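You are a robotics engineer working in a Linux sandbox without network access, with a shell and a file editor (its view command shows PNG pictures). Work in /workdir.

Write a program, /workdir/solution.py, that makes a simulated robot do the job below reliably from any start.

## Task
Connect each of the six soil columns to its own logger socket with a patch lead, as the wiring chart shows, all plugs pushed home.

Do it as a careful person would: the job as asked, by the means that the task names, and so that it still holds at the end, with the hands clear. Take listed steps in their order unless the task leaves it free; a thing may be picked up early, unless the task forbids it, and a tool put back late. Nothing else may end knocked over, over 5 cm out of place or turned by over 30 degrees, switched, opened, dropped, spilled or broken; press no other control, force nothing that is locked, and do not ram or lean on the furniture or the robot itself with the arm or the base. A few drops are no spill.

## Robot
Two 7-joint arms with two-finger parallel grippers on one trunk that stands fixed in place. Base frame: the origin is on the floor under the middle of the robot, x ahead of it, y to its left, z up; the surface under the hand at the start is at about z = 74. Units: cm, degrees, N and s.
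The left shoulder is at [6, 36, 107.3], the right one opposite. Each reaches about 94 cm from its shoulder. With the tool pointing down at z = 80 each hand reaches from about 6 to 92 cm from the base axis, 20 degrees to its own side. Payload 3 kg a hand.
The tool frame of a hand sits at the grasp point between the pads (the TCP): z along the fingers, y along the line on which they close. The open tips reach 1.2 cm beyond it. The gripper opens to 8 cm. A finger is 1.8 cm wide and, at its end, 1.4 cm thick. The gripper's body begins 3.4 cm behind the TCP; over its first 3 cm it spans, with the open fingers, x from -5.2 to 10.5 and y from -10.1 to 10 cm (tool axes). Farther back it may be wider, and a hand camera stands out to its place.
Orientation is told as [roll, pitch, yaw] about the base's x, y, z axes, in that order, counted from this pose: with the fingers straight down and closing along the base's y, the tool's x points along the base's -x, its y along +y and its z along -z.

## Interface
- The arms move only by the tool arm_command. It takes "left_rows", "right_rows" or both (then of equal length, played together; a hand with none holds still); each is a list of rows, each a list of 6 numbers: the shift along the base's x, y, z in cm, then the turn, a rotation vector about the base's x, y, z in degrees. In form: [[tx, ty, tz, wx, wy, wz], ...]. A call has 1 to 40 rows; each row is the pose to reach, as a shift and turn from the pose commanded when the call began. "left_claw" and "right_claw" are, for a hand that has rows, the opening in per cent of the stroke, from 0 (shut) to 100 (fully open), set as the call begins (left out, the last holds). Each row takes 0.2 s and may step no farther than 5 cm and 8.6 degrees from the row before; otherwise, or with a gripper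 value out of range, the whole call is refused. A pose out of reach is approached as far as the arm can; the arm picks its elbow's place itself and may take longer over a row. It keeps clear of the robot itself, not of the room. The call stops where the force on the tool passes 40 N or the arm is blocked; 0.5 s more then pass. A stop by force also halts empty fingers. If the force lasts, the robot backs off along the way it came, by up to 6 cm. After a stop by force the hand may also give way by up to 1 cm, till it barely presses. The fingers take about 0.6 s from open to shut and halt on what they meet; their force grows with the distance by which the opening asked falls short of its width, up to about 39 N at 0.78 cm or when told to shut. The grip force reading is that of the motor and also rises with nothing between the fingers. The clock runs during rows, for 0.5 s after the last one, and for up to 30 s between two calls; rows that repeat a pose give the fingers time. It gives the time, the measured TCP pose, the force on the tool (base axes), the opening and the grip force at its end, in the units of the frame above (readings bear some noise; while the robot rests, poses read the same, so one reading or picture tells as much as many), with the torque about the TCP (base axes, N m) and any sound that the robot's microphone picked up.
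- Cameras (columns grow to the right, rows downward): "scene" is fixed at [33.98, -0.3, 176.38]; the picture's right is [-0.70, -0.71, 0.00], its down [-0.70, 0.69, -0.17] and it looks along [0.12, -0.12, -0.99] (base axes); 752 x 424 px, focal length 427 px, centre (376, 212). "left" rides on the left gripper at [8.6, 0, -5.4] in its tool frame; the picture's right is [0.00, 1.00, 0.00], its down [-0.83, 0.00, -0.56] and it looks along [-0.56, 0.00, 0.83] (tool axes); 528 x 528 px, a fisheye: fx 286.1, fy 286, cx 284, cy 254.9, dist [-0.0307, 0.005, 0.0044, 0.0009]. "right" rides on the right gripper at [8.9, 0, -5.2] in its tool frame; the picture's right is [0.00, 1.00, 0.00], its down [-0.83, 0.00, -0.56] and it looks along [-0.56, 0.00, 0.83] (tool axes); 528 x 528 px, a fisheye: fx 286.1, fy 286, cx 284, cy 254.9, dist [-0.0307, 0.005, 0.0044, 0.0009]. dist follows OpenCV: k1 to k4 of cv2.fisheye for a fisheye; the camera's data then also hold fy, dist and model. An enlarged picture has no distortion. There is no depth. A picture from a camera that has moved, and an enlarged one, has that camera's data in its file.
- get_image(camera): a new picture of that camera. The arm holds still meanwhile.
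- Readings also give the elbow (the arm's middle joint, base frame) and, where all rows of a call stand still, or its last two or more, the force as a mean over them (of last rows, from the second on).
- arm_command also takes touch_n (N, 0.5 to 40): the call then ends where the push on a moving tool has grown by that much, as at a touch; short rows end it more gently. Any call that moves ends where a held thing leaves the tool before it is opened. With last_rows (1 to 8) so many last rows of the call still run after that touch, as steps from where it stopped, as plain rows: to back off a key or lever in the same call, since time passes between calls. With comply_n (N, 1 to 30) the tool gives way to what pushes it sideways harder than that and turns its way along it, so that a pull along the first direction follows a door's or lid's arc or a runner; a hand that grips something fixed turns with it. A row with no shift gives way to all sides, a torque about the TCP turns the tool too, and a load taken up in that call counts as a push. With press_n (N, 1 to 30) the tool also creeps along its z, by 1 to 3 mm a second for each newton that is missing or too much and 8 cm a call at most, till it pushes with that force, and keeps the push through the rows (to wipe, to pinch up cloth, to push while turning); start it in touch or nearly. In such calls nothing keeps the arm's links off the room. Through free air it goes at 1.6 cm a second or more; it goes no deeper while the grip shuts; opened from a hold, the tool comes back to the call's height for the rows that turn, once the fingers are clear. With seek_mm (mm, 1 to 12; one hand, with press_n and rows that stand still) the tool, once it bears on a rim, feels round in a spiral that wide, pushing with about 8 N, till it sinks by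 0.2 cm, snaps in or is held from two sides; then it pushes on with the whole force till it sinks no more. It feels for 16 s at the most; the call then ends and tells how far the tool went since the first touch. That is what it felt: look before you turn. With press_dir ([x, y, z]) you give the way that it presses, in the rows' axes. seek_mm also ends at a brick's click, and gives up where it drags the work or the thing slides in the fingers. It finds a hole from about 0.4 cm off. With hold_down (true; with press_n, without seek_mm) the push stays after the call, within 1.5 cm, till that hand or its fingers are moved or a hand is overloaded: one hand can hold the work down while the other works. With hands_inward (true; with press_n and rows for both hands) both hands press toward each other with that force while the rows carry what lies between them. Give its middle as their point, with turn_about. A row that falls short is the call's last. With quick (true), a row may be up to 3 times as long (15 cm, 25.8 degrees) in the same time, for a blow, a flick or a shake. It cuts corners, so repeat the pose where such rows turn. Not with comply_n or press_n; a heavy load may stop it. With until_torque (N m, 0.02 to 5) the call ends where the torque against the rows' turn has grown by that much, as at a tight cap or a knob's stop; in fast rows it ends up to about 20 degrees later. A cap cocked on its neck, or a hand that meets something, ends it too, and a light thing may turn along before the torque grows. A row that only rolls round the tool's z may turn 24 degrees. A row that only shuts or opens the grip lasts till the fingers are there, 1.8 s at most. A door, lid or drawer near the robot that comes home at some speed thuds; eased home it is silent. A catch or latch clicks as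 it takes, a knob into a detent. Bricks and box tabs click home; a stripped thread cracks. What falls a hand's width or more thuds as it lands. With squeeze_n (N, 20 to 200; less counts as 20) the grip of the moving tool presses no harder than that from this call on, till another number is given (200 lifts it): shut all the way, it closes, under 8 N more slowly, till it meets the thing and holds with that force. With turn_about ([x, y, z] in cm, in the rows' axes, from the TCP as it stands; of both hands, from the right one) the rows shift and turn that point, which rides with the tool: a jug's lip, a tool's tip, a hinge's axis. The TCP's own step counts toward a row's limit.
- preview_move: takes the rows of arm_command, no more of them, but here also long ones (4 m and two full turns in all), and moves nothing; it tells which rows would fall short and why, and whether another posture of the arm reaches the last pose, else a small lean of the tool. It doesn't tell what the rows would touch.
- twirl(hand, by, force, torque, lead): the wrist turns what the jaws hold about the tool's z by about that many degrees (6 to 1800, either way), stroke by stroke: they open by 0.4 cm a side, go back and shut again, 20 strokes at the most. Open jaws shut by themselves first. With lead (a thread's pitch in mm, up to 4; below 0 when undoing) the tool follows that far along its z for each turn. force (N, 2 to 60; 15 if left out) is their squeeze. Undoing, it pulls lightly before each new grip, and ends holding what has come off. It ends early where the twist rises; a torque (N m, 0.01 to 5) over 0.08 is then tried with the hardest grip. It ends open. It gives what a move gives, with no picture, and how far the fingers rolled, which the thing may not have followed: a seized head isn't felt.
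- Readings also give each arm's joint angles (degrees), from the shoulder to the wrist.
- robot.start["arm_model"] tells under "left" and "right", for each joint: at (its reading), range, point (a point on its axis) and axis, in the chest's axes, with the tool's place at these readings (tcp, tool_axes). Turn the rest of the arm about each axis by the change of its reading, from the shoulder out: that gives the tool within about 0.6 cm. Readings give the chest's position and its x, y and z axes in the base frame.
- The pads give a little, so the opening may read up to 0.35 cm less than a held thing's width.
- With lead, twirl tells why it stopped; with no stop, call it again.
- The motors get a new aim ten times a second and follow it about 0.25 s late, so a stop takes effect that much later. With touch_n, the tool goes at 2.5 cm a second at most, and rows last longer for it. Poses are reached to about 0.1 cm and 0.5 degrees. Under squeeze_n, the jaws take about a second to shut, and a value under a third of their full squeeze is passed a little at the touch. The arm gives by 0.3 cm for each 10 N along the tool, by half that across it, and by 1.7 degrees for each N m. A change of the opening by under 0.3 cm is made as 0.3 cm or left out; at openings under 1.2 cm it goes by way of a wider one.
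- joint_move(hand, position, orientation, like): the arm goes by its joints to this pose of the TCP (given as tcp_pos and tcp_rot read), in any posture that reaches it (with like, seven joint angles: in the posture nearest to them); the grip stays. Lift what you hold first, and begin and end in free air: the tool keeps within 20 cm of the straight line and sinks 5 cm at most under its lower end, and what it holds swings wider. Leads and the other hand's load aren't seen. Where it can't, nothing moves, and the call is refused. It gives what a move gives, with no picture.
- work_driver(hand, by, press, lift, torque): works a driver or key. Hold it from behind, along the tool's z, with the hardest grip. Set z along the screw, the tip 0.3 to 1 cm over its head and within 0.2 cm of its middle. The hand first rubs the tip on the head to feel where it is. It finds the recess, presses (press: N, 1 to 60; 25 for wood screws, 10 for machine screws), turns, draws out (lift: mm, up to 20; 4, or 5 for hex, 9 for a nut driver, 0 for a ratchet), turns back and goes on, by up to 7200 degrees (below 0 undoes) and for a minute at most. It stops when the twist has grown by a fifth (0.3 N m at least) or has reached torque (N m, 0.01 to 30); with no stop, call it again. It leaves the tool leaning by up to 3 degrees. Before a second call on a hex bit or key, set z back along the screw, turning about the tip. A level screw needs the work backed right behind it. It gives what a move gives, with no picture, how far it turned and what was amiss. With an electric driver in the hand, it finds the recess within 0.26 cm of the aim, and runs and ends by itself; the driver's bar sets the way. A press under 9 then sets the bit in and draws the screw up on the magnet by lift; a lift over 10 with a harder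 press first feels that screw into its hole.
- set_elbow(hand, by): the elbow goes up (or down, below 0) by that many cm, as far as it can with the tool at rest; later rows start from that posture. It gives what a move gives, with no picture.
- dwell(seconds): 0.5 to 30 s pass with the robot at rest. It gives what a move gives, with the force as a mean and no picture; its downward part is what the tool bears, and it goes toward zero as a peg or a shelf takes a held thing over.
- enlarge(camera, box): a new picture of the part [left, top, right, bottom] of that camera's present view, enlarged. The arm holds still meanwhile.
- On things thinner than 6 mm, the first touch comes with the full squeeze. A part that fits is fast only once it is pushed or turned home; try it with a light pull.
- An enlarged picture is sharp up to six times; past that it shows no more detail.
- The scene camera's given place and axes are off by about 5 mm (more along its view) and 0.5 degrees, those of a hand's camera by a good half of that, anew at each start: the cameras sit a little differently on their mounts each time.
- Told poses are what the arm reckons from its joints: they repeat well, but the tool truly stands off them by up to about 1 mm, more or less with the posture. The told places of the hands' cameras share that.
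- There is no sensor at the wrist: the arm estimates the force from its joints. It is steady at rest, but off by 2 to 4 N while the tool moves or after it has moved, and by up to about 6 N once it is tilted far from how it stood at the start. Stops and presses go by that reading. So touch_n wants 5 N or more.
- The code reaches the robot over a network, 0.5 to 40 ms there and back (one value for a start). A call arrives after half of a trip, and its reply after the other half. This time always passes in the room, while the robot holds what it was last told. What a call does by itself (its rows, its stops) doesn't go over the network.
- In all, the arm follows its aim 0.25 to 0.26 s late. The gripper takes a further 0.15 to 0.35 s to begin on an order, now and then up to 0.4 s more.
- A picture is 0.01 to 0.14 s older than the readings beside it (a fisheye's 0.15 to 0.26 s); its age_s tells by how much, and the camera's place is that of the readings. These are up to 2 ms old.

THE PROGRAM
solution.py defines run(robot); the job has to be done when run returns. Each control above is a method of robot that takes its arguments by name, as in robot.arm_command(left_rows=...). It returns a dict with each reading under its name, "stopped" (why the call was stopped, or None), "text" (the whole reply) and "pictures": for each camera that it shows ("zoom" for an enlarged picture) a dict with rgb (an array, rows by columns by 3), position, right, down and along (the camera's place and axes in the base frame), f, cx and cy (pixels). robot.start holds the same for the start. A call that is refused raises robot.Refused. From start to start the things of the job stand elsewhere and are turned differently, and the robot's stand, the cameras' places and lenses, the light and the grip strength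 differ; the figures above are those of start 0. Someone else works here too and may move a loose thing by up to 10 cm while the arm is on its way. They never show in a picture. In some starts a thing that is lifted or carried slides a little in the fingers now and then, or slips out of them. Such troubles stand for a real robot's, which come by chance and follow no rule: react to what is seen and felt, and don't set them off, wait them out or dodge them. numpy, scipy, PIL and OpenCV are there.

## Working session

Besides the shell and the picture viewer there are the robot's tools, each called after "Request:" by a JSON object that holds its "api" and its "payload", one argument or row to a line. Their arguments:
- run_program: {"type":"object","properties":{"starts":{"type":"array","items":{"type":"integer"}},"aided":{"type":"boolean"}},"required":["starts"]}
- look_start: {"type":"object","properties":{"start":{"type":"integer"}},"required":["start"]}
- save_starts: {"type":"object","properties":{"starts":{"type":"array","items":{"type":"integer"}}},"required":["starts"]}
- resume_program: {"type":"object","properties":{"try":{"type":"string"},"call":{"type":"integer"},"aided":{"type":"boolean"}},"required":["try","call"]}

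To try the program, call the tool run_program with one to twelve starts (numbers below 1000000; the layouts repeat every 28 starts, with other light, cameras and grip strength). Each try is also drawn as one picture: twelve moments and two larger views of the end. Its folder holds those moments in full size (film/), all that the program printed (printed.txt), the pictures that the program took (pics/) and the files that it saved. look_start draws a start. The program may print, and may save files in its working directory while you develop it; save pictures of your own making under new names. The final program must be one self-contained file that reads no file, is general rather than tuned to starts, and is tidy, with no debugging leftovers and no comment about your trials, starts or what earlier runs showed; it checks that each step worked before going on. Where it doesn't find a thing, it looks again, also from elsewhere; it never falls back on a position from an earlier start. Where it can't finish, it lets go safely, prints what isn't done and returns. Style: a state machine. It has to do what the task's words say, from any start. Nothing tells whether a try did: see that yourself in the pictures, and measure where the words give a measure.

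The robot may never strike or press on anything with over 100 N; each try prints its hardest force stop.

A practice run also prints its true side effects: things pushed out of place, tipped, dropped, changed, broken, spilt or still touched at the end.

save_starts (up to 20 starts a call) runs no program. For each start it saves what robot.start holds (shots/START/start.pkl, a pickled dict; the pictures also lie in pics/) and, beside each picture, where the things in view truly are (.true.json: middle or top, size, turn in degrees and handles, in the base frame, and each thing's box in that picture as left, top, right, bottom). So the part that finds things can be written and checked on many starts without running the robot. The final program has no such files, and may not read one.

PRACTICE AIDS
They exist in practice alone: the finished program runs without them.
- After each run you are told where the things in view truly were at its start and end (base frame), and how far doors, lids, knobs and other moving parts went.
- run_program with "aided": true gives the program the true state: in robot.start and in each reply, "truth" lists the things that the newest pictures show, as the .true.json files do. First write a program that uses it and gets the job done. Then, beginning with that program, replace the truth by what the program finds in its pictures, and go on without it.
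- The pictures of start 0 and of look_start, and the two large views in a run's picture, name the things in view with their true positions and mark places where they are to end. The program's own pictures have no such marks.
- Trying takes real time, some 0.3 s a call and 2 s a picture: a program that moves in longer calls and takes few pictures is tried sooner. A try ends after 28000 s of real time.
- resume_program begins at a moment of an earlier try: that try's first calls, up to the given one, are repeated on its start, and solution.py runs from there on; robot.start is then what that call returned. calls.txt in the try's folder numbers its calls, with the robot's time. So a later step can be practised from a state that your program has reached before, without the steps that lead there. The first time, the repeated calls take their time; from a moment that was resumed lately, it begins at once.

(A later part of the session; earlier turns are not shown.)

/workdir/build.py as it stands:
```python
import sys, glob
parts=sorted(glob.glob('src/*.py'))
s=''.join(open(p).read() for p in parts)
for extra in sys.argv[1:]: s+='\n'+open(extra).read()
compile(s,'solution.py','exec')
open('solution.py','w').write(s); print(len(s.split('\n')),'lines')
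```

View /workdir/v/a.png

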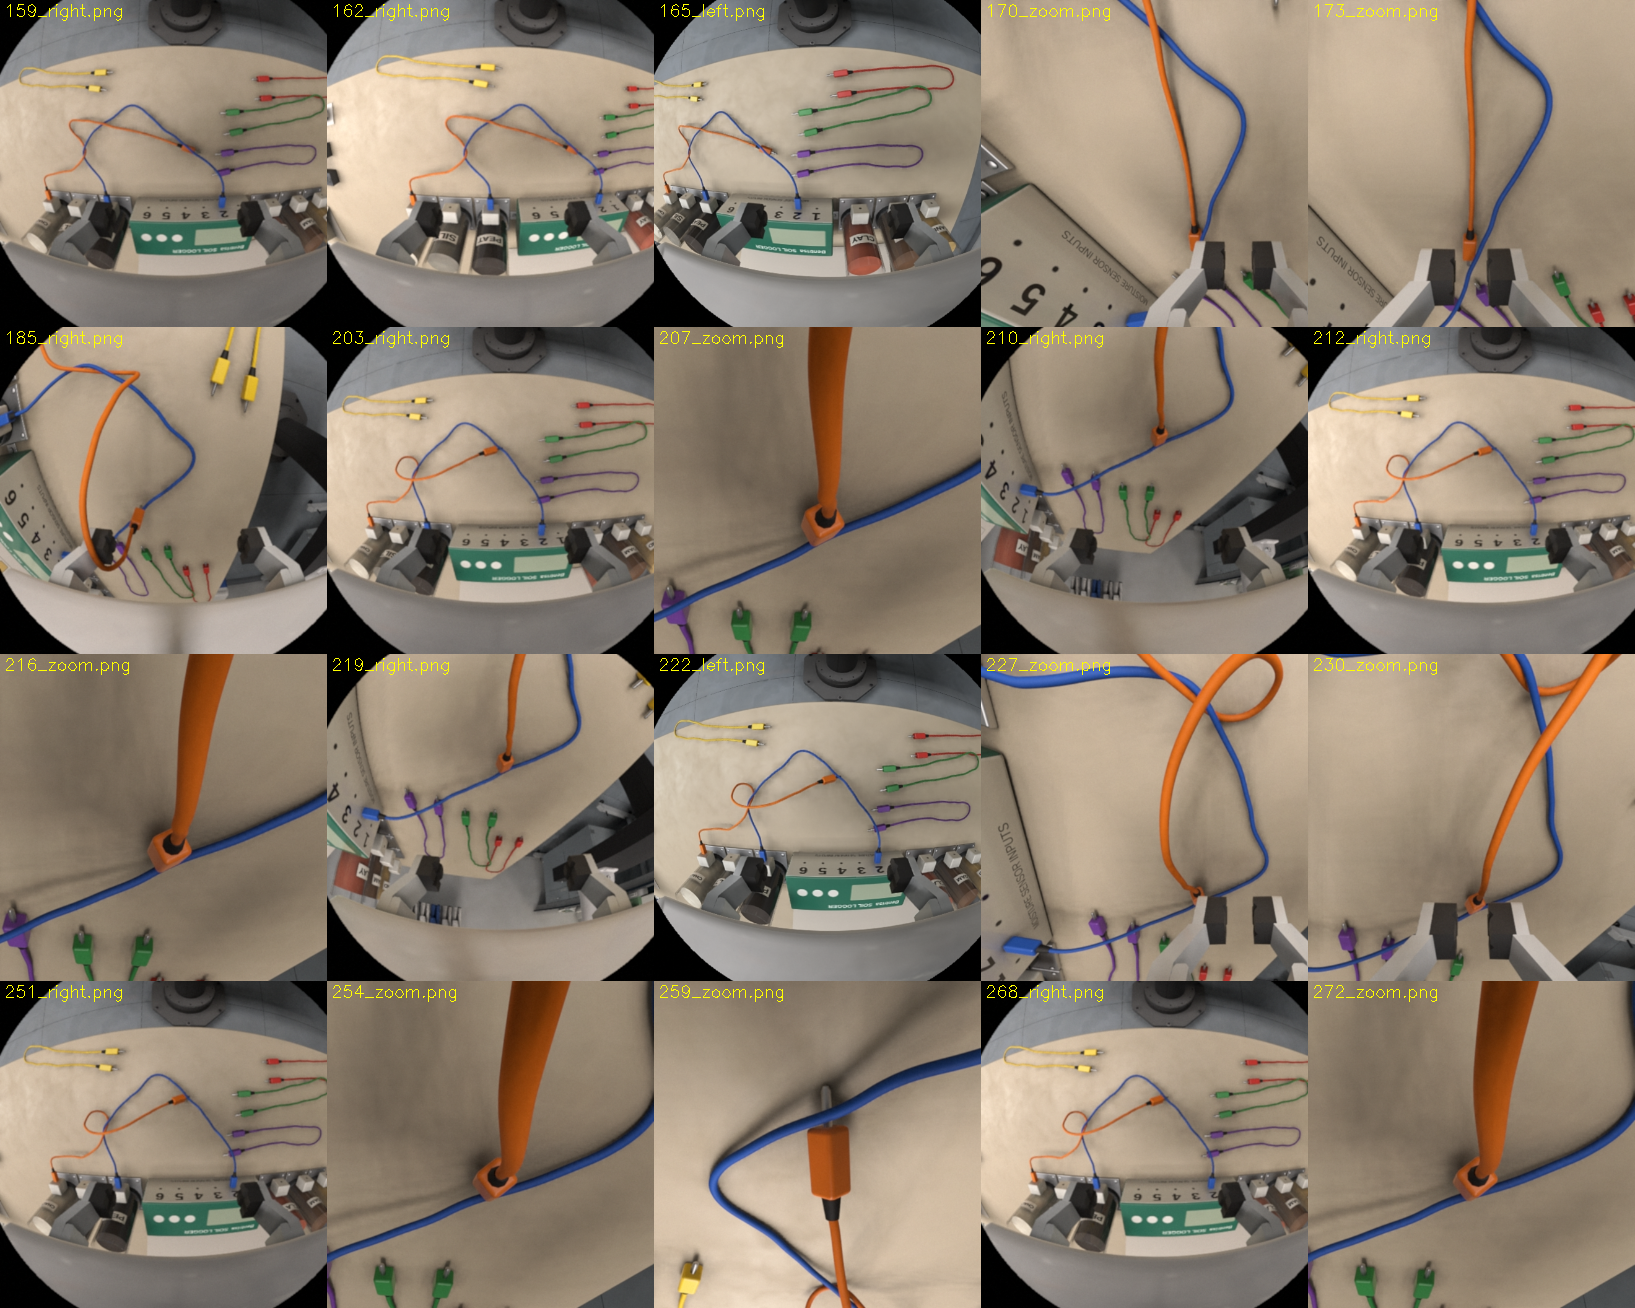

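```bash
cd /workdir && python3 build.py && cat src/*.py > /tmp/plain.py && python3 t43.py && tail -5 solution.py
```

```text
1530 lines
once: []
attrs set()
long []
        return places[best]


def run(robot):
    Job(robot).run()
```

Request:
{"api": "run_program", "payload": {
  "starts": [161,164,166,167,168,169,170,171,172,173,181,191]
}}

```text
start 161: the program ran to its end; ended at 1097 s after 401 calls; force stops 0; side effects: none; picture: runs/039_start161/film.png
truly, at the start (base frame, cm): red patch lead middle [52.1, 30.9, 74.3]; red jack plug middle [48.7, 16.6, 74.6], turned 75.0 degrees; red jack plug middle [52.6, 16.2, 74.6], turned 68.0 degrees; yellow patch lead middle [50.9, -9.7, 74.3]; yellow jack plug middle [49.1, 5.0, 74.6], turned 114.0 degrees; yellow jack plug middle [53.1, 4.9, 74.6], turned 58.0 degrees; green patch lead middle [62.4, 34.1, 74.3]; green jack plug middle [58.8, 19.8, 74.6], turned 91.0 degrees; green jack plug middle [62.8, 19.3, 74.6], turned 126.0 degrees; blue patch lead middle [66.2, -26.8, 74.3]; blue jack plug middle [58.5, -14.2, 74.6], turned 118.0 degrees; blue jack plug middle [62.2, -12.6, 74.6], turned -119.0 degrees; purple patch lead middle [74.7, 28.1, 74.3]; purple jack plug middle [70.9, 15.0, 74.6], turned -45.0 degrees; purple jack plug middle [74.4, 13.1, 74.6], turned 86.0 degrees; orange patch lead middle [63.6, -18.3, 74.6]
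truly, at the end (base frame, cm): red patch lead middle [62.0, 21.0, 76.2]; red jack plug middle [75.9, 12.2, 78.5], turned -58.0 degrees; red jack plug middle [75.9, 29.5, 78.5], turned -119.0 degrees; yellow patch lead middle [62.0, -15.0, 76.1]; yellow jack plug middle [75.9, -6.2, 78.5], turned -145.0 degrees; yellow jack plug middle [75.9, -23.5, 78.5], turned 49.0 degrees; green patch lead middle [66.6, 21.3, 76.7]; green jack plug middle [75.9, 38.0, 78.5], turned -133.0 degrees; green jack plug middle [75.9, 4.9, 78.5], turned -12.0 degrees; blue patch lead middle [64.3, -15.4, 76.1]; blue jack plug middle [75.9, 1.1, 78.5], turned -57.0 degrees; blue jack plug middle [75.9, -32.0, 78.5], turned 11.0 degrees; purple patch lead middle [62.9, 7.9, 76.0]; purple jack plug middle [75.9, -2.5, 78.5], turned -78.0 degrees; purple jack plug middle [75.9, 21.0, 78.5], turned -113.0 degrees; orange patch lead middle [62.7, -2.2, 75.8]
All six columns are connected.

start 164: the program ran to its end; ended at 1142 s after 422 calls; force stops 0; side effects: none; picture: runs/039_start164/film.png
truly, at the start (base frame, cm): red patch lead middle [49.2, 8.0, 74.3]; red jack plug middle [46.2, -6.5, 74.6], turned 77.0 degrees; red jack plug middle [50.2, -6.8, 74.6], turned 70.0 degrees; yellow patch lead middle [51.1, -43.1, 74.3]; yellow jack plug middle [46.5, -29.1, 74.6], turned 125.0 degrees; yellow jack plug middle [50.4, -28.3, 74.6], turned 71.0 degrees; green patch lead middle [57.0, 16.0, 74.4]; green jack plug middle [54.7, 1.6, 74.6], turned -171.0 degrees; green jack plug middle [58.7, 1.2, 74.6], turned -97.0 degrees; blue patch lead middle [54.7, -36.4, 74.3]; blue jack plug middle [51.5, -21.7, 74.6], turned 113.0 degrees; blue jack plug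 middle [55.5, -22.4, 74.6], turned 23.0 degrees; purple patch lead middle [61.6, 7.2, 74.3]; purple jack plug middle [64.2, -8.0, 74.6], turned 113.0 degrees; purple jack plug middle [67.5, -5.4, 74.6], turned -20.0 degrees; orange patch lead middle [65.2, -43.8, 74.3]
truly, at the end (base frame, cm): red patch lead middle [57.0, 6.1, 76.1]; red jack plug middle [70.9, -2.8, 78.5], turned -19.0 degrees; red jack plug middle [70.9, 14.5, 78.5], turned 176.0 degrees; yellow patch lead middle [57.0, -30.0, 76.1]; yellow jack plug middle [70.9, -21.2, 78.5], turned -156.0 degrees; yellow jack plug middle [70.9, -38.5, 78.5], turned 68.0 degrees; green patch lead middle [57.8, -5.7, 75.8]; green jack plug middle [70.9, -17.5, 78.5], turned 136.0 degrees; green jack plug middle [70.9, 6.0, 78.5], turned 180.0 degrees; blue patch lead middle [57.8, -19.5, 76.0]; blue jack plug middle [70.9, -6.5, 78.5], turned -52.0 degrees; blue jack plug middle [70.9, -30.0, 78.5], turned 40.0 degrees; purple patch lead middle [59.3, 6.5, 76.1]; purple jack plug middle [70.9, -10.1, 78.5], turned -118.0 degrees; purple jack plug middle [70.9, 23.0, 78.5], turned -131.0 degrees; orange patch lead middle [59.2, -30.4, 76.2]
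All six columns are connected.

start 166: the program ran to its end; ended at 1191 s after 452 calls; force stops 0; side effects: none; picture: runs/039_start166/film.png
truly, at the start (base frame, cm): red patch lead middle [49.0, 15.9, 74.4]; red jack plug middle [47.9, 1.2, 74.6], turned 160.0 degrees; red jack plug middle [51.8, 1.5, 74.6], turned -88.0 degrees; yellow patch lead middle [48.1, -40.2, 74.2]; yellow jack plug middle [51.6, -25.9, 74.6], turned -13.0 degrees; yellow jack plug middle [55.3, -27.4, 74.6], turned -15.0 degrees; green patch lead middle [54.0, 6.4, 74.3]; green jack plug middle [56.4, -8.2, 74.6], turned 107.0 degrees; green jack plug middle [60.3, -6.9, 74.6], turned 144.0 degrees; blue patch lead middle [58.6, -29.7, 74.3]; blue jack plug middle [53.7, -15.6, 74.6], turned 121.0 degrees; blue jack plug middle [57.7, -15.4, 74.6], turned 72.0 degrees; purple patch lead middle [71.5, 6.7, 74.3]; purple jack plug middle [70.8, -8.1, 74.6], turned 126.0 degrees; purple jack plug middle [74.8, -7.7, 74.6], turned 70.0 degrees; orange patch lead middle [70.0, -33.5, 74.3]
truly, at the end (base frame, cm): red patch lead middle [64.5, 6.5, 76.2]; red jack plug middle [75.9, -10.1, 78.5], turned -108.0 degrees; red jack plug middle [75.9, 23.0, 78.5], turned -147.0 degrees; yellow patch lead middle [62.1, -29.5, 75.9]; yellow jack plug middle [75.9, -21.3, 78.5], turned -87.0 degrees; yellow jack plug middle [75.9, -38.5, 78.5], turned 57.0 degrees; green patch lead middle [62.5, 5.1, 77.6]; green jack plug middle [75.9, 14.5, 78.5], turned -90.0 degrees; green jack plug middle [75.9, -2.8, 78.5], turned -129.0 degrees; blue patch lead middle [62.9, -19.0, 75.9]; blue jack plug middle [75.9, -6.5, 78.5], turned -21.0 degrees; blue jack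 plug middle [75.9, -30.0, 78.5], turned -39.0 degrees; purple patch lead middle [64.9, -5.8, 76.2]; purple jack plug middle [75.9, 6.0, 78.5], turned -134.0 degrees; purple jack plug middle [75.9, -17.5, 78.5], turned 171.0 degrees; orange patch lead middle [64.6, -30.9, 76.1]
Setback: the fingers met something on the way down
All six columns are connected.

start 167: the program ran to its end; ended at 1301 s after 476 calls; force stops 0; side effects: none; picture: runs/039_start167/film.png
truly, at the start (base frame, cm): red patch lead middle [37.3, 8.9, 74.2]; red jack plug middle [39.0, -5.7, 74.6], turned -174.0 degrees; red jack plug middle [42.9, -4.7, 74.6], turned -174.0 degrees; yellow patch lead middle [38.2, -39.3, 74.2]; yellow jack plug middle [39.4, -24.2, 74.6], turned 12.0 degrees; yellow jack plug middle [43.2, -25.8, 74.6], turned 21.0 degrees; green patch lead middle [45.8, 1.8, 74.3]; green jack plug middle [45.0, -13.2, 74.6], turned 76.0 degrees; green jack plug middle [48.8, -12.0, 74.6], turned 146.0 degrees; blue patch lead middle [45.2, -41.9, 74.3]; blue jack plug middle [47.2, -27.3, 74.6], turned -82.0 degrees; blue jack plug middle [51.1, -28.4, 74.6], turned 78.0 degrees; purple patch lead middle [64.8, -1.0, 74.3]; purple jack plug middle [61.5, -14.4, 74.6], turned 13.0 degrees; purple jack plug middle [65.2, -16.0, 74.6], turned 103.0 degrees; orange patch lead middle [61.7, -40.0, 74.3]
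truly, at the end (base frame, cm): red patch lead middle [52.0, 1.0, 76.1]; red jack plug middle [65.9, -7.8, 78.5], turned -73.0 degrees; red jack plug middle [65.9, 9.5, 78.5], turned -107.0 degrees; yellow patch lead middle [52.1, -34.9, 75.9]; yellow jack plug middle [65.9, -26.2, 78.5], turned -39.0 degrees; yellow jack plug middle [65.9, -43.5, 78.5], turned 76.0 degrees; green patch lead middle [54.3, 2.1, 76.1]; green jack plug middle [65.9, -15.1, 78.5], turned -108.0 degrees; green jack plug middle [65.9, 18.0, 78.5], turned -130.0 degrees; blue patch lead middle [55.7, -29.0, 76.5]; blue jack plug middle [65.9, -11.5, 78.5], turned 60.0 degrees; blue jack plug middle [65.9, -35.0, 78.5], turned 73.0 degrees; purple patch lead middle [55.1, -11.2, 76.0]; purple jack plug middle [65.9, 1.0, 78.5], turned -99.0 degrees; purple jack plug middle [65.9, -22.5, 78.5], turned -55.0 degrees; orange patch lead middle [54.6, -35.1, 75.9]
Setback: the right hand did not get to [ 59.2 -43.5  83.5]
Setback: the right hand did not get to [ 59.2 -43.5  83.5]
All six columns are connected.

start 168: the program ran to its end; ended at 1125 s after 428 calls; force stops 0; side effects: none; picture: runs/039_start168/film.png
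truly, at the start (base frame, cm): red patch lead middle [42.8, 5.7, 74.3]; red jack plug middle [38.5, -8.5, 74.6], turned 82.0 degrees; red jack plug middle [42.5, -9.1, 74.6], turned -121.0 degrees; yellow patch lead middle [34.9, -39.2, 73.4]; yellow jack plug middle [40.4, -25.5, 74.6], turned -68.0 degrees; yellow jack plug middle [43.9, -27.5, 74.6], turned -46.0 degrees; green patch lead middle [46.3, 5.1, 74.5]; green jack plug middle [48.9, -10.7, 74.6], turned 157.0 degrees; green jack plug middle [52.4, -6.5, 74.6], turned 2.0 degrees; blue patch lead middle [46.1, -35.1, 74.3]; blue jack plug middle [47.3, -20.1, 74.6], turned 107.0 degrees; blue jack plug middle [50.9, -21.9, 74.6], turned 18.0 degrees; purple patch lead middle [61.0, 8.2, 74.3]; purple jack plug middle [59.7, -6.5, 74.6], turned 124.0 degrees; purple jack plug middle [63.7, -6.3, 74.6], turned 68.0 degrees; orange patch lead middle [63.5, -40.0, 74.3]
truly, at the end (base frame, cm): red patch lead middle [52.0, 6.1, 76.1]; red jack plug middle [65.9, -2.8, 78.5], turned -49.0 degrees; red jack plug middle [65.9, 14.5, 78.5], turned -113.0 degrees; yellow patch lead middle [52.0, -30.1, 76.1]; yellow jack plug middle [65.8, -21.3, 78.5], turned 179.0 degrees; yellow jack plug middle [65.9, -38.5, 78.5], turned 0.0 degrees; green patch lead middle [52.7, -5.7, 75.8]; green jack plug middle [65.9, -17.5, 78.5], turned 155.0 degrees; green jack plug middle [65.9, 6.0, 78.5], turned -123.0 degrees; blue patch lead middle [52.9, -19.4, 76.1]; blue jack plug middle [65.9, -6.5, 78.5], turned -86.0 degrees; blue jack plug middle [65.9, -30.0, 78.5], turned 1.0 degrees; purple patch lead middle [54.3, 6.5, 76.1]; purple jack plug middle [65.9, -10.1, 78.5], turned -99.0 degrees; purple jack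 plug middle [65.9, 23.0, 78.5], turned -149.0 degrees; orange patch lead middle [54.3, -30.0, 76.2]
All six columns are connected.

start 169: the program ran to its end; ended at 1069 s after 414 calls; force stops 0; side effects: none; picture: runs/039_start169/film.png
truly, at the start (base frame, cm): red patch lead middle [45.0, 15.0, 74.3]; red jack plug middle [43.5, -0.3, 74.6], turned 87.0 degrees; red jack plug middle [47.0, 1.2, 74.6], turned -64.0 degrees; yellow patch lead middle [39.7, -41.4, 73.2]; yellow jack plug middle [45.8, -28.1, 74.6], turned -114.0 degrees; yellow jack plug middle [49.2, -30.3, 74.6], turned -72.0 degrees; green patch lead middle [53.0, 7.1, 74.3]; green jack plug middle [53.8, -7.4, 74.6], turned -59.0 degrees; green jack plug middle [57.9, -7.1, 74.6], turned 114.0 degrees; blue patch lead middle [58.8, -30.0, 74.3]; blue jack plug middle [52.9, -17.1, 74.6], turned 164.0 degrees; blue jack plug middle [56.4, -15.2, 74.6], turned 102.0 degrees; purple patch lead middle [60.1, 10.3, 74.3]; purple jack plug middle [62.4, -4.3, 74.6], turned 138.0 degrees; purple jack plug middle [66.3, -3.1, 74.6], turned 82.0 degrees; orange patch lead middle [65.1, -39.6, 74.3]
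truly, at the end (base frame, cm): red patch lead middle [57.0, 6.0, 76.1]; red jack plug middle [70.9, -2.8, 78.5], turned -20.0 degrees; red jack plug middle [70.9, 14.5, 78.5], turned -106.0 degrees; yellow patch lead middle [57.0, -30.1, 76.1]; yellow jack plug middle [70.9, -21.3, 78.5], turned 157.0 degrees; yellow jack plug middle [70.9, -38.5, 78.5], turned 63.0 degrees; green patch lead middle [57.7, -5.2, 75.8]; green jack plug middle [70.9, -17.6, 78.5], turned -142.0 degrees; green jack plug middle [70.9, 6.0, 78.5], turned -159.0 degrees; blue patch lead middle [57.9, -17.4, 75.8]; blue jack plug middle [70.8, -6.5, 78.5], turned -45.0 degrees; blue jack plug middle [70.9, -30.0, 78.5], turned 44.0 degrees; purple patch lead middle [61.6, 6.4, 76.6]; purple jack plug middle [70.9, 23.0, 78.5], turned 123.0 degrees; purple jack plug middle [70.9, -10.2, 78.5], turned -132.0 degrees; orange patch lead middle [59.3, -30.4, 76.1]
Setback: there is no room for the hand at the purple plug
All six columns are connected.

start 170: the program ran to its end; ended at 1142 s after 431 calls; force stops 0; side effects: none; picture: runs/039_start170/film.png
truly, at the start (base frame, cm): red patch lead middle [51.0, 27.0, 74.3]; red jack plug middle [49.6, 12.3, 74.6], turned 84.0 degrees; red jack plug middle [53.6, 12.5, 74.6], turned 77.0 degrees; yellow patch lead middle [46.4, -14.8, 74.1]; yellow jack plug middle [49.6, -0.4, 74.6], turned -107.0 degrees; yellow jack plug middle [53.4, -1.8, 74.6], turned -17.0 degrees; green patch lead middle [61.2, 30.1, 74.3]; green jack plug middle [60.0, 15.3, 74.6], turned 100.0 degrees; green jack plug middle [64.0, 15.6, 74.6], turned 136.0 degrees; blue patch lead middle [62.8, -13.5, 74.3]; blue jack plug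 middle [57.5, 0.2, 74.6], turned 94.0 degrees; blue jack plug middle [61.4, 1.2, 74.6], turned 106.0 degrees; purple patch lead middle [74.7, 20.7, 74.3]; purple jack plug middle [70.9, 7.5, 74.6], turned -23.0 degrees; purple jack plug middle [74.5, 5.7, 74.6], turned 81.0 degrees; orange patch lead middle [73.7, -20.2, 74.3]
truly, at the end (base frame, cm): red patch lead middle [62.0, 21.0, 76.1]; red jack plug middle [75.9, 12.2, 78.5], turned -33.0 degrees; red jack plug middle [75.9, 29.5, 78.5], turned -148.0 degrees; yellow patch lead middle [63.0, -15.0, 76.2]; yellow jack plug middle [75.9, -23.5, 78.5], turned 58.0 degrees; yellow jack plug middle [75.9, -6.3, 78.5], turned -119.0 degrees; green patch lead middle [64.3, 21.4, 76.2]; green jack plug middle [75.9, 4.8, 78.5], turned -58.0 degrees; green jack plug middle [75.9, 38.0, 78.5], turned 133.0 degrees; blue patch lead middle [63.0, -2.9, 75.9]; blue jack plug middle [75.9, 8.5, 78.5], turned -23.0 degrees; blue jack plug middle [75.9, -15.0, 78.5], turned -43.0 degrees; purple patch lead middle [62.8, 7.9, 76.0]; purple jack plug middle [75.9, -2.6, 78.5], turned -94.0 degrees; purple jack plug middle [75.9, 21.0, 78.5], turned -115.0 degrees; orange patch lead middle [64.5, -14.8, 76.1]
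All six columns are connected.

start 171: the program ran to its end; ended at 1151 s after 426 calls; force stops 0; side effects: none; picture: runs/039_start171/film.png
truly, at the start (base frame, cm): red patch lead middle [47.2, 3.3, 74.3]; red jack plug middle [45.0, -11.3, 74.6], turned 79.0 degrees; red jack plug middle [49.0, -11.3, 74.6], turned 119.0 degrees; yellow patch lead middle [41.1, -38.0, 74.0]; yellow jack plug middle [44.4, -23.6, 74.6], turned -42.0 degrees; yellow jack plug middle [48.2, -25.1, 74.6], turned -17.0 degrees; green patch lead middle [56.1, 9.9, 74.3]; green jack plug middle [50.0, -4.0, 74.6], turned 38.0 degrees; green jack plug middle [55.3, -4.5, 74.6], turned -113.0 degrees; blue patch lead middle [55.5, -35.2, 74.3]; blue jack plug middle [52.5, -21.2, 74.6], turned 171.0 degrees; blue jack plug middle [56.5, -20.1, 74.6], turned 136.0 degrees; purple patch lead middle [59.5, -0.2, 74.3]; purple jack plug middle [60.4, -14.9, 74.6], turned 136.0 degrees; purple jack plug middle [64.3, -14.2, 74.6], turned 35.0 degrees; orange patch lead middle [58.0, -38.2, 74.4]
truly, at the end (base frame, cm): red patch lead middle [57.0, 1.0, 76.1]; red jack plug middle [70.9, -7.8, 78.5], turned -47.0 degrees; red jack plug middle [70.9, 9.5, 78.5], turned -106.0 degrees; yellow patch lead middle [57.9, -34.5, 76.0]; yellow jack plug middle [70.9, -43.5, 78.5], turned 75.0 degrees; yellow jack plug middle [70.9, -26.3, 78.5], turned 104.0 degrees; green patch lead middle [62.1, -11.3, 75.9]; green jack plug middle [70.9, -22.6, 78.5], turned -80.0 degrees; green jack plug middle [70.9, 1.0, 78.5], turned -115.0 degrees; blue patch lead middle [59.7, -36.0, 76.0]; blue jack plug middle [70.9, -18.9, 78.5], turned -29.0 degrees; blue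 jack plug middle [70.9, -52.0, 78.5], turned 70.0 degrees; purple patch lead middle [59.3, 1.4, 76.1]; purple jack plug middle [70.9, -15.2, 78.5], turned -96.0 degrees; purple jack plug middle [70.9, 18.0, 78.5], turned -107.0 degrees; orange patch lead middle [58.2, -25.4, 76.3]
Setback: the right hand did not get to [ 64.5 -43.6  83.5]
All six columns are connected.

start 172: the program ran to its end; ended at 1260 s after 449 calls; force stops 0; side effects: none; picture: runs/039_start172/film.png
truly, at the start (base frame, cm): red patch lead middle [41.7, 24.5, 74.3]; red jack plug middle [42.4, 9.8, 74.6], turned 92.0 degrees; red jack plug middle [46.3, 10.5, 74.6], turned 85.0 degrees; yellow patch lead middle [49.6, -32.7, 74.3]; yellow jack plug middle [46.2, -18.3, 74.6], turned 121.0 degrees; yellow jack plug middle [50.1, -17.9, 74.6], turned 65.0 degrees; green patch lead middle [52.1, 14.9, 74.3]; green jack plug middle [46.0, 1.5, 74.6], turned 81.0 degrees; green jack plug middle [49.8, 0.3, 74.6], turned 116.0 degrees; blue patch lead middle [61.4, -29.8, 74.3]; blue jack plug middle [58.6, -15.3, 74.6], turned -66.0 degrees; blue jack plug middle [62.6, -15.0, 74.6], turned 119.0 degrees; purple patch lead middle [62.5, 20.7, 74.3]; purple jack plug middle [57.6, 6.8, 74.6], turned 109.0 degrees; purple jack plug middle [61.5, 5.9, 74.6], turned 53.0 degrees; orange patch lead middle [58.6, -17.3, 74.3]
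truly, at the end (base frame, cm): red patch lead middle [52.1, 16.8, 76.1]; red jack plug middle [65.9, 7.2, 78.5], turned -33.0 degrees; red jack plug middle [65.9, 24.5, 78.5], turned -131.0 degrees; yellow patch lead middle [52.0, -20.0, 76.1]; yellow jack plug middle [65.9, -11.3, 78.5], turned -154.0 degrees; yellow jack plug middle [65.9, -28.5, 78.5], turned -51.0 degrees; green patch lead middle [52.7, 4.2, 76.0]; green jack plug middle [65.9, -7.5, 78.5], turned -94.0 degrees; green jack plug middle [65.9, 16.0, 78.5], turned -132.0 degrees; blue patch lead middle [52.7, -8.4, 75.8]; blue jack plug middle [65.9, 3.5, 78.5], turned -68.0 degrees; blue jack plug middle [65.9, -20.0, 78.5], turned -3.0 degrees; purple patch lead middle [54.3, 16.5, 76.2]; purple jack plug middle [65.9, -0.2, 78.5], turned -104.0 degrees; purple jack plug middle [65.8, 33.0, 78.5], turned 107.0 degrees; orange patch lead middle [54.3, -20.4, 76.1]
All six columns are connected.

start 173: the program ran to its end; ended at 1186 s after 428 calls; force stops 0; side effects: none; picture: runs/039_start173/film.png
truly, at the start (base frame, cm): red patch lead middle [51.8, 17.9, 74.3]; red jack plug middle [50.4, 3.3, 74.6], turned 84.0 degrees; red jack plug middle [54.4, 3.4, 74.6], turned 77.0 degrees; yellow patch lead middle [48.2, -34.8, 74.2]; yellow jack plug middle [49.9, -20.1, 74.6], turned 11.0 degrees; yellow jack plug middle [53.7, -21.1, 74.6], turned 9.0 degrees; green patch lead middle [63.9, 6.8, 74.3]; green jack plug middle [56.9, -6.2, 74.6], turned 70.0 degrees; green jack plug middle [60.7, -7.6, 74.6], turned 109.0 degrees; blue patch lead middle [61.6, -35.2, 74.3]; blue jack plug middle [57.6, -21.0, 74.6], turned 89.0 degrees; blue jack plug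 middle [61.5, -20.4, 74.6], turned 101.0 degrees; purple patch lead middle [73.0, 12.2, 74.5]; purple jack plug middle [66.7, -1.1, 74.6], turned 88.0 degrees; purple jack plug middle [70.6, -2.1, 74.6], turned 78.0 degrees; orange patch lead middle [70.6, -35.3, 74.3]
truly, at the end (base frame, cm): red patch lead middle [62.0, 5.9, 76.1]; red jack plug middle [75.9, -2.8, 78.5], turned -56.0 degrees; red jack plug middle [75.9, 14.5, 78.5], turned -98.0 degrees; yellow patch lead middle [61.9, -30.0, 76.1]; yellow jack plug middle [75.9, -21.3, 78.5], turned -74.0 degrees; yellow jack plug middle [75.9, -38.5, 78.5], turned 76.0 degrees; green patch lead middle [67.7, 7.5, 76.8]; green jack plug middle [75.8, -10.2, 78.5], turned 90.0 degrees; green jack plug middle [75.9, 23.0, 78.5], turned 101.0 degrees; blue patch lead middle [62.7, -18.2, 76.0]; blue jack plug middle [75.9, -6.5, 78.5], turned -39.0 degrees; blue jack plug middle [75.9, -30.0, 78.5], turned 31.0 degrees; purple patch lead middle [66.9, -6.6, 76.2]; purple jack plug middle [75.9, -17.6, 78.5], turned -93.0 degrees; purple jack plug middle [75.9, 6.0, 78.5], turned -116.0 degrees; orange patch lead middle [64.3, -30.1, 76.2]
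All six columns are connected.

start 181: the program ran to its end; ended at 1109 s after 410 calls; force stops 0; side effects: none; picture: runs/039_start181/film.png
truly, at the start (base frame, cm): red patch lead middle [40.7, 25.0, 74.3]; red jack plug middle [42.0, 10.4, 74.6], turned 94.0 degrees; red jack plug middle [45.9, 11.3, 74.6], turned 137.0 degrees; yellow patch lead middle [44.9, -29.2, 74.3]; yellow jack plug middle [42.3, -14.7, 74.6], turned 117.0 degrees; yellow jack plug middle [46.3, -14.5, 74.6], turned 62.0 degrees; green patch lead middle [48.4, 15.3, 74.3]; green jack plug middle [44.9, 0.9, 74.6], turned 54.0 degrees; green jack plug middle [48.7, 2.1, 74.6], turned -166.0 degrees; blue patch lead middle [50.5, -20.9, 74.3]; blue jack plug middle [47.0, -6.6, 74.6], turned 87.0 degrees; blue jack plug middle [51.0, -6.1, 74.6], turned 99.0 degrees; purple patch lead middle [63.1, 26.5, 74.3]; purple jack plug middle [60.0, 12.0, 74.6], turned 117.0 degrees; purple jack plug middle [64.0, 11.7, 74.6], turned 61.0 degrees; orange patch lead middle [62.3, -30.0, 74.3]
truly, at the end (base frame, cm): red patch lead middle [52.0, 16.0, 76.1]; red jack plug middle [65.9, 7.2, 78.5], turned -8.0 degrees; red jack plug middle [65.8, 24.5, 78.5], turned -120.0 degrees; yellow patch lead middle [52.0, -20.0, 76.1]; yellow jack plug middle [65.9, -11.3, 78.5], turned 139.0 degrees; yellow jack plug middle [65.9, -28.5, 78.5], turned -73.0 degrees; green patch lead middle [53.5, 5.9, 75.9]; green jack plug middle [65.9, -7.6, 78.5], turned -147.0 degrees; green jack plug middle [65.9, 16.0, 78.5], turned 134.0 degrees; blue patch lead middle [52.8, -8.4, 75.9]; blue jack plug middle [65.9, 3.5, 78.5], turned -47.0 degrees; blue jack plug middle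 [65.9, -20.0, 78.5], turned 9.0 degrees; purple patch lead middle [54.3, 16.5, 76.1]; purple jack plug middle [65.9, -0.2, 78.5], turned -125.0 degrees; purple jack plug middle [65.9, 33.0, 78.5], turned 100.0 degrees; orange patch lead middle [54.3, -20.0, 76.1]
All six columns are connected.

start 191: the program ran to its end; ended at 1293 s after 468 calls; force stops 0; side effects: none; picture: runs/039_start191/film.png
truly, at the start (base frame, cm): red patch lead middle [60.8, 9.1, 74.4]; red jack plug middle [50.5, -1.5, 74.6], turned 22.0 degrees; red jack plug middle [53.7, -3.8, 74.6], turned 37.0 degrees; yellow patch lead middle [51.2, -39.2, 74.3]; yellow jack plug middle [51.4, -24.4, 74.6], turned 107.0 degrees; yellow jack plug middle [55.3, -25.0, 74.6], turned 51.0 degrees; green patch lead middle [58.1, 10.1, 74.4]; green jack plug middle [58.7, -4.6, 74.6], turned -78.0 degrees; green jack plug middle [62.6, -3.9, 74.6], turned 136.0 degrees; blue patch lead middle [59.5, -25.9, 74.3]; blue jack plug middle [56.1, -11.5, 74.6], turned 86.0 degrees; blue jack plug middle [60.1, -11.1, 74.6], turned 99.0 degrees; purple patch lead middle [76.2, 16.7, 77.3]; purple jack plug middle [69.4, 5.6, 74.6], turned -106.0 degrees; purple jack plug middle [72.7, 3.3, 74.6], turned -123.0 degrees; orange patch lead middle [71.9, -38.3, 74.3]
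truly, at the end (base frame, cm): red patch lead middle [66.5, 6.2, 76.3]; red jack plug middle [75.9, -10.2, 78.5], turned -141.0 degrees; red jack plug middle [75.9, 23.0, 78.5], turned 90.0 degrees; yellow patch lead middle [61.9, -30.1, 76.4]; yellow jack plug middle [75.9, -21.3, 78.5], turned -167.0 degrees; green patch lead middle [62.0, 6.1, 76.1]; green jack plug middle [75.9, -2.8, 78.5], turned -34.0 degrees; green jack plug middle [75.9, 14.5, 78.5], turned -96.0 degrees; blue patch lead middle [62.8, -18.3, 75.8]; blue jack plug middle [75.9, -6.5, 78.5], turned -37.0 degrees; blue jack plug middle [75.9, -30.0, 78.5], turned -17.0 degrees; purple patch lead middle [65.9, -4.4, 76.1]; purple jack plug middle [75.9, 6.0, 78.5], turned -99.0 degrees; purple jack plug middle [75.9, -17.6, 78.5], turned 90.0 degrees; orange patch lead middle [67.1, -32.6, 77.2]; orange jack plug middle [75.9, -47.0, 78.5], turned 90.0 degrees
Setback: the fingers closed to 0.0 cm, not on the orange plug alone
All six columns are connected.
```

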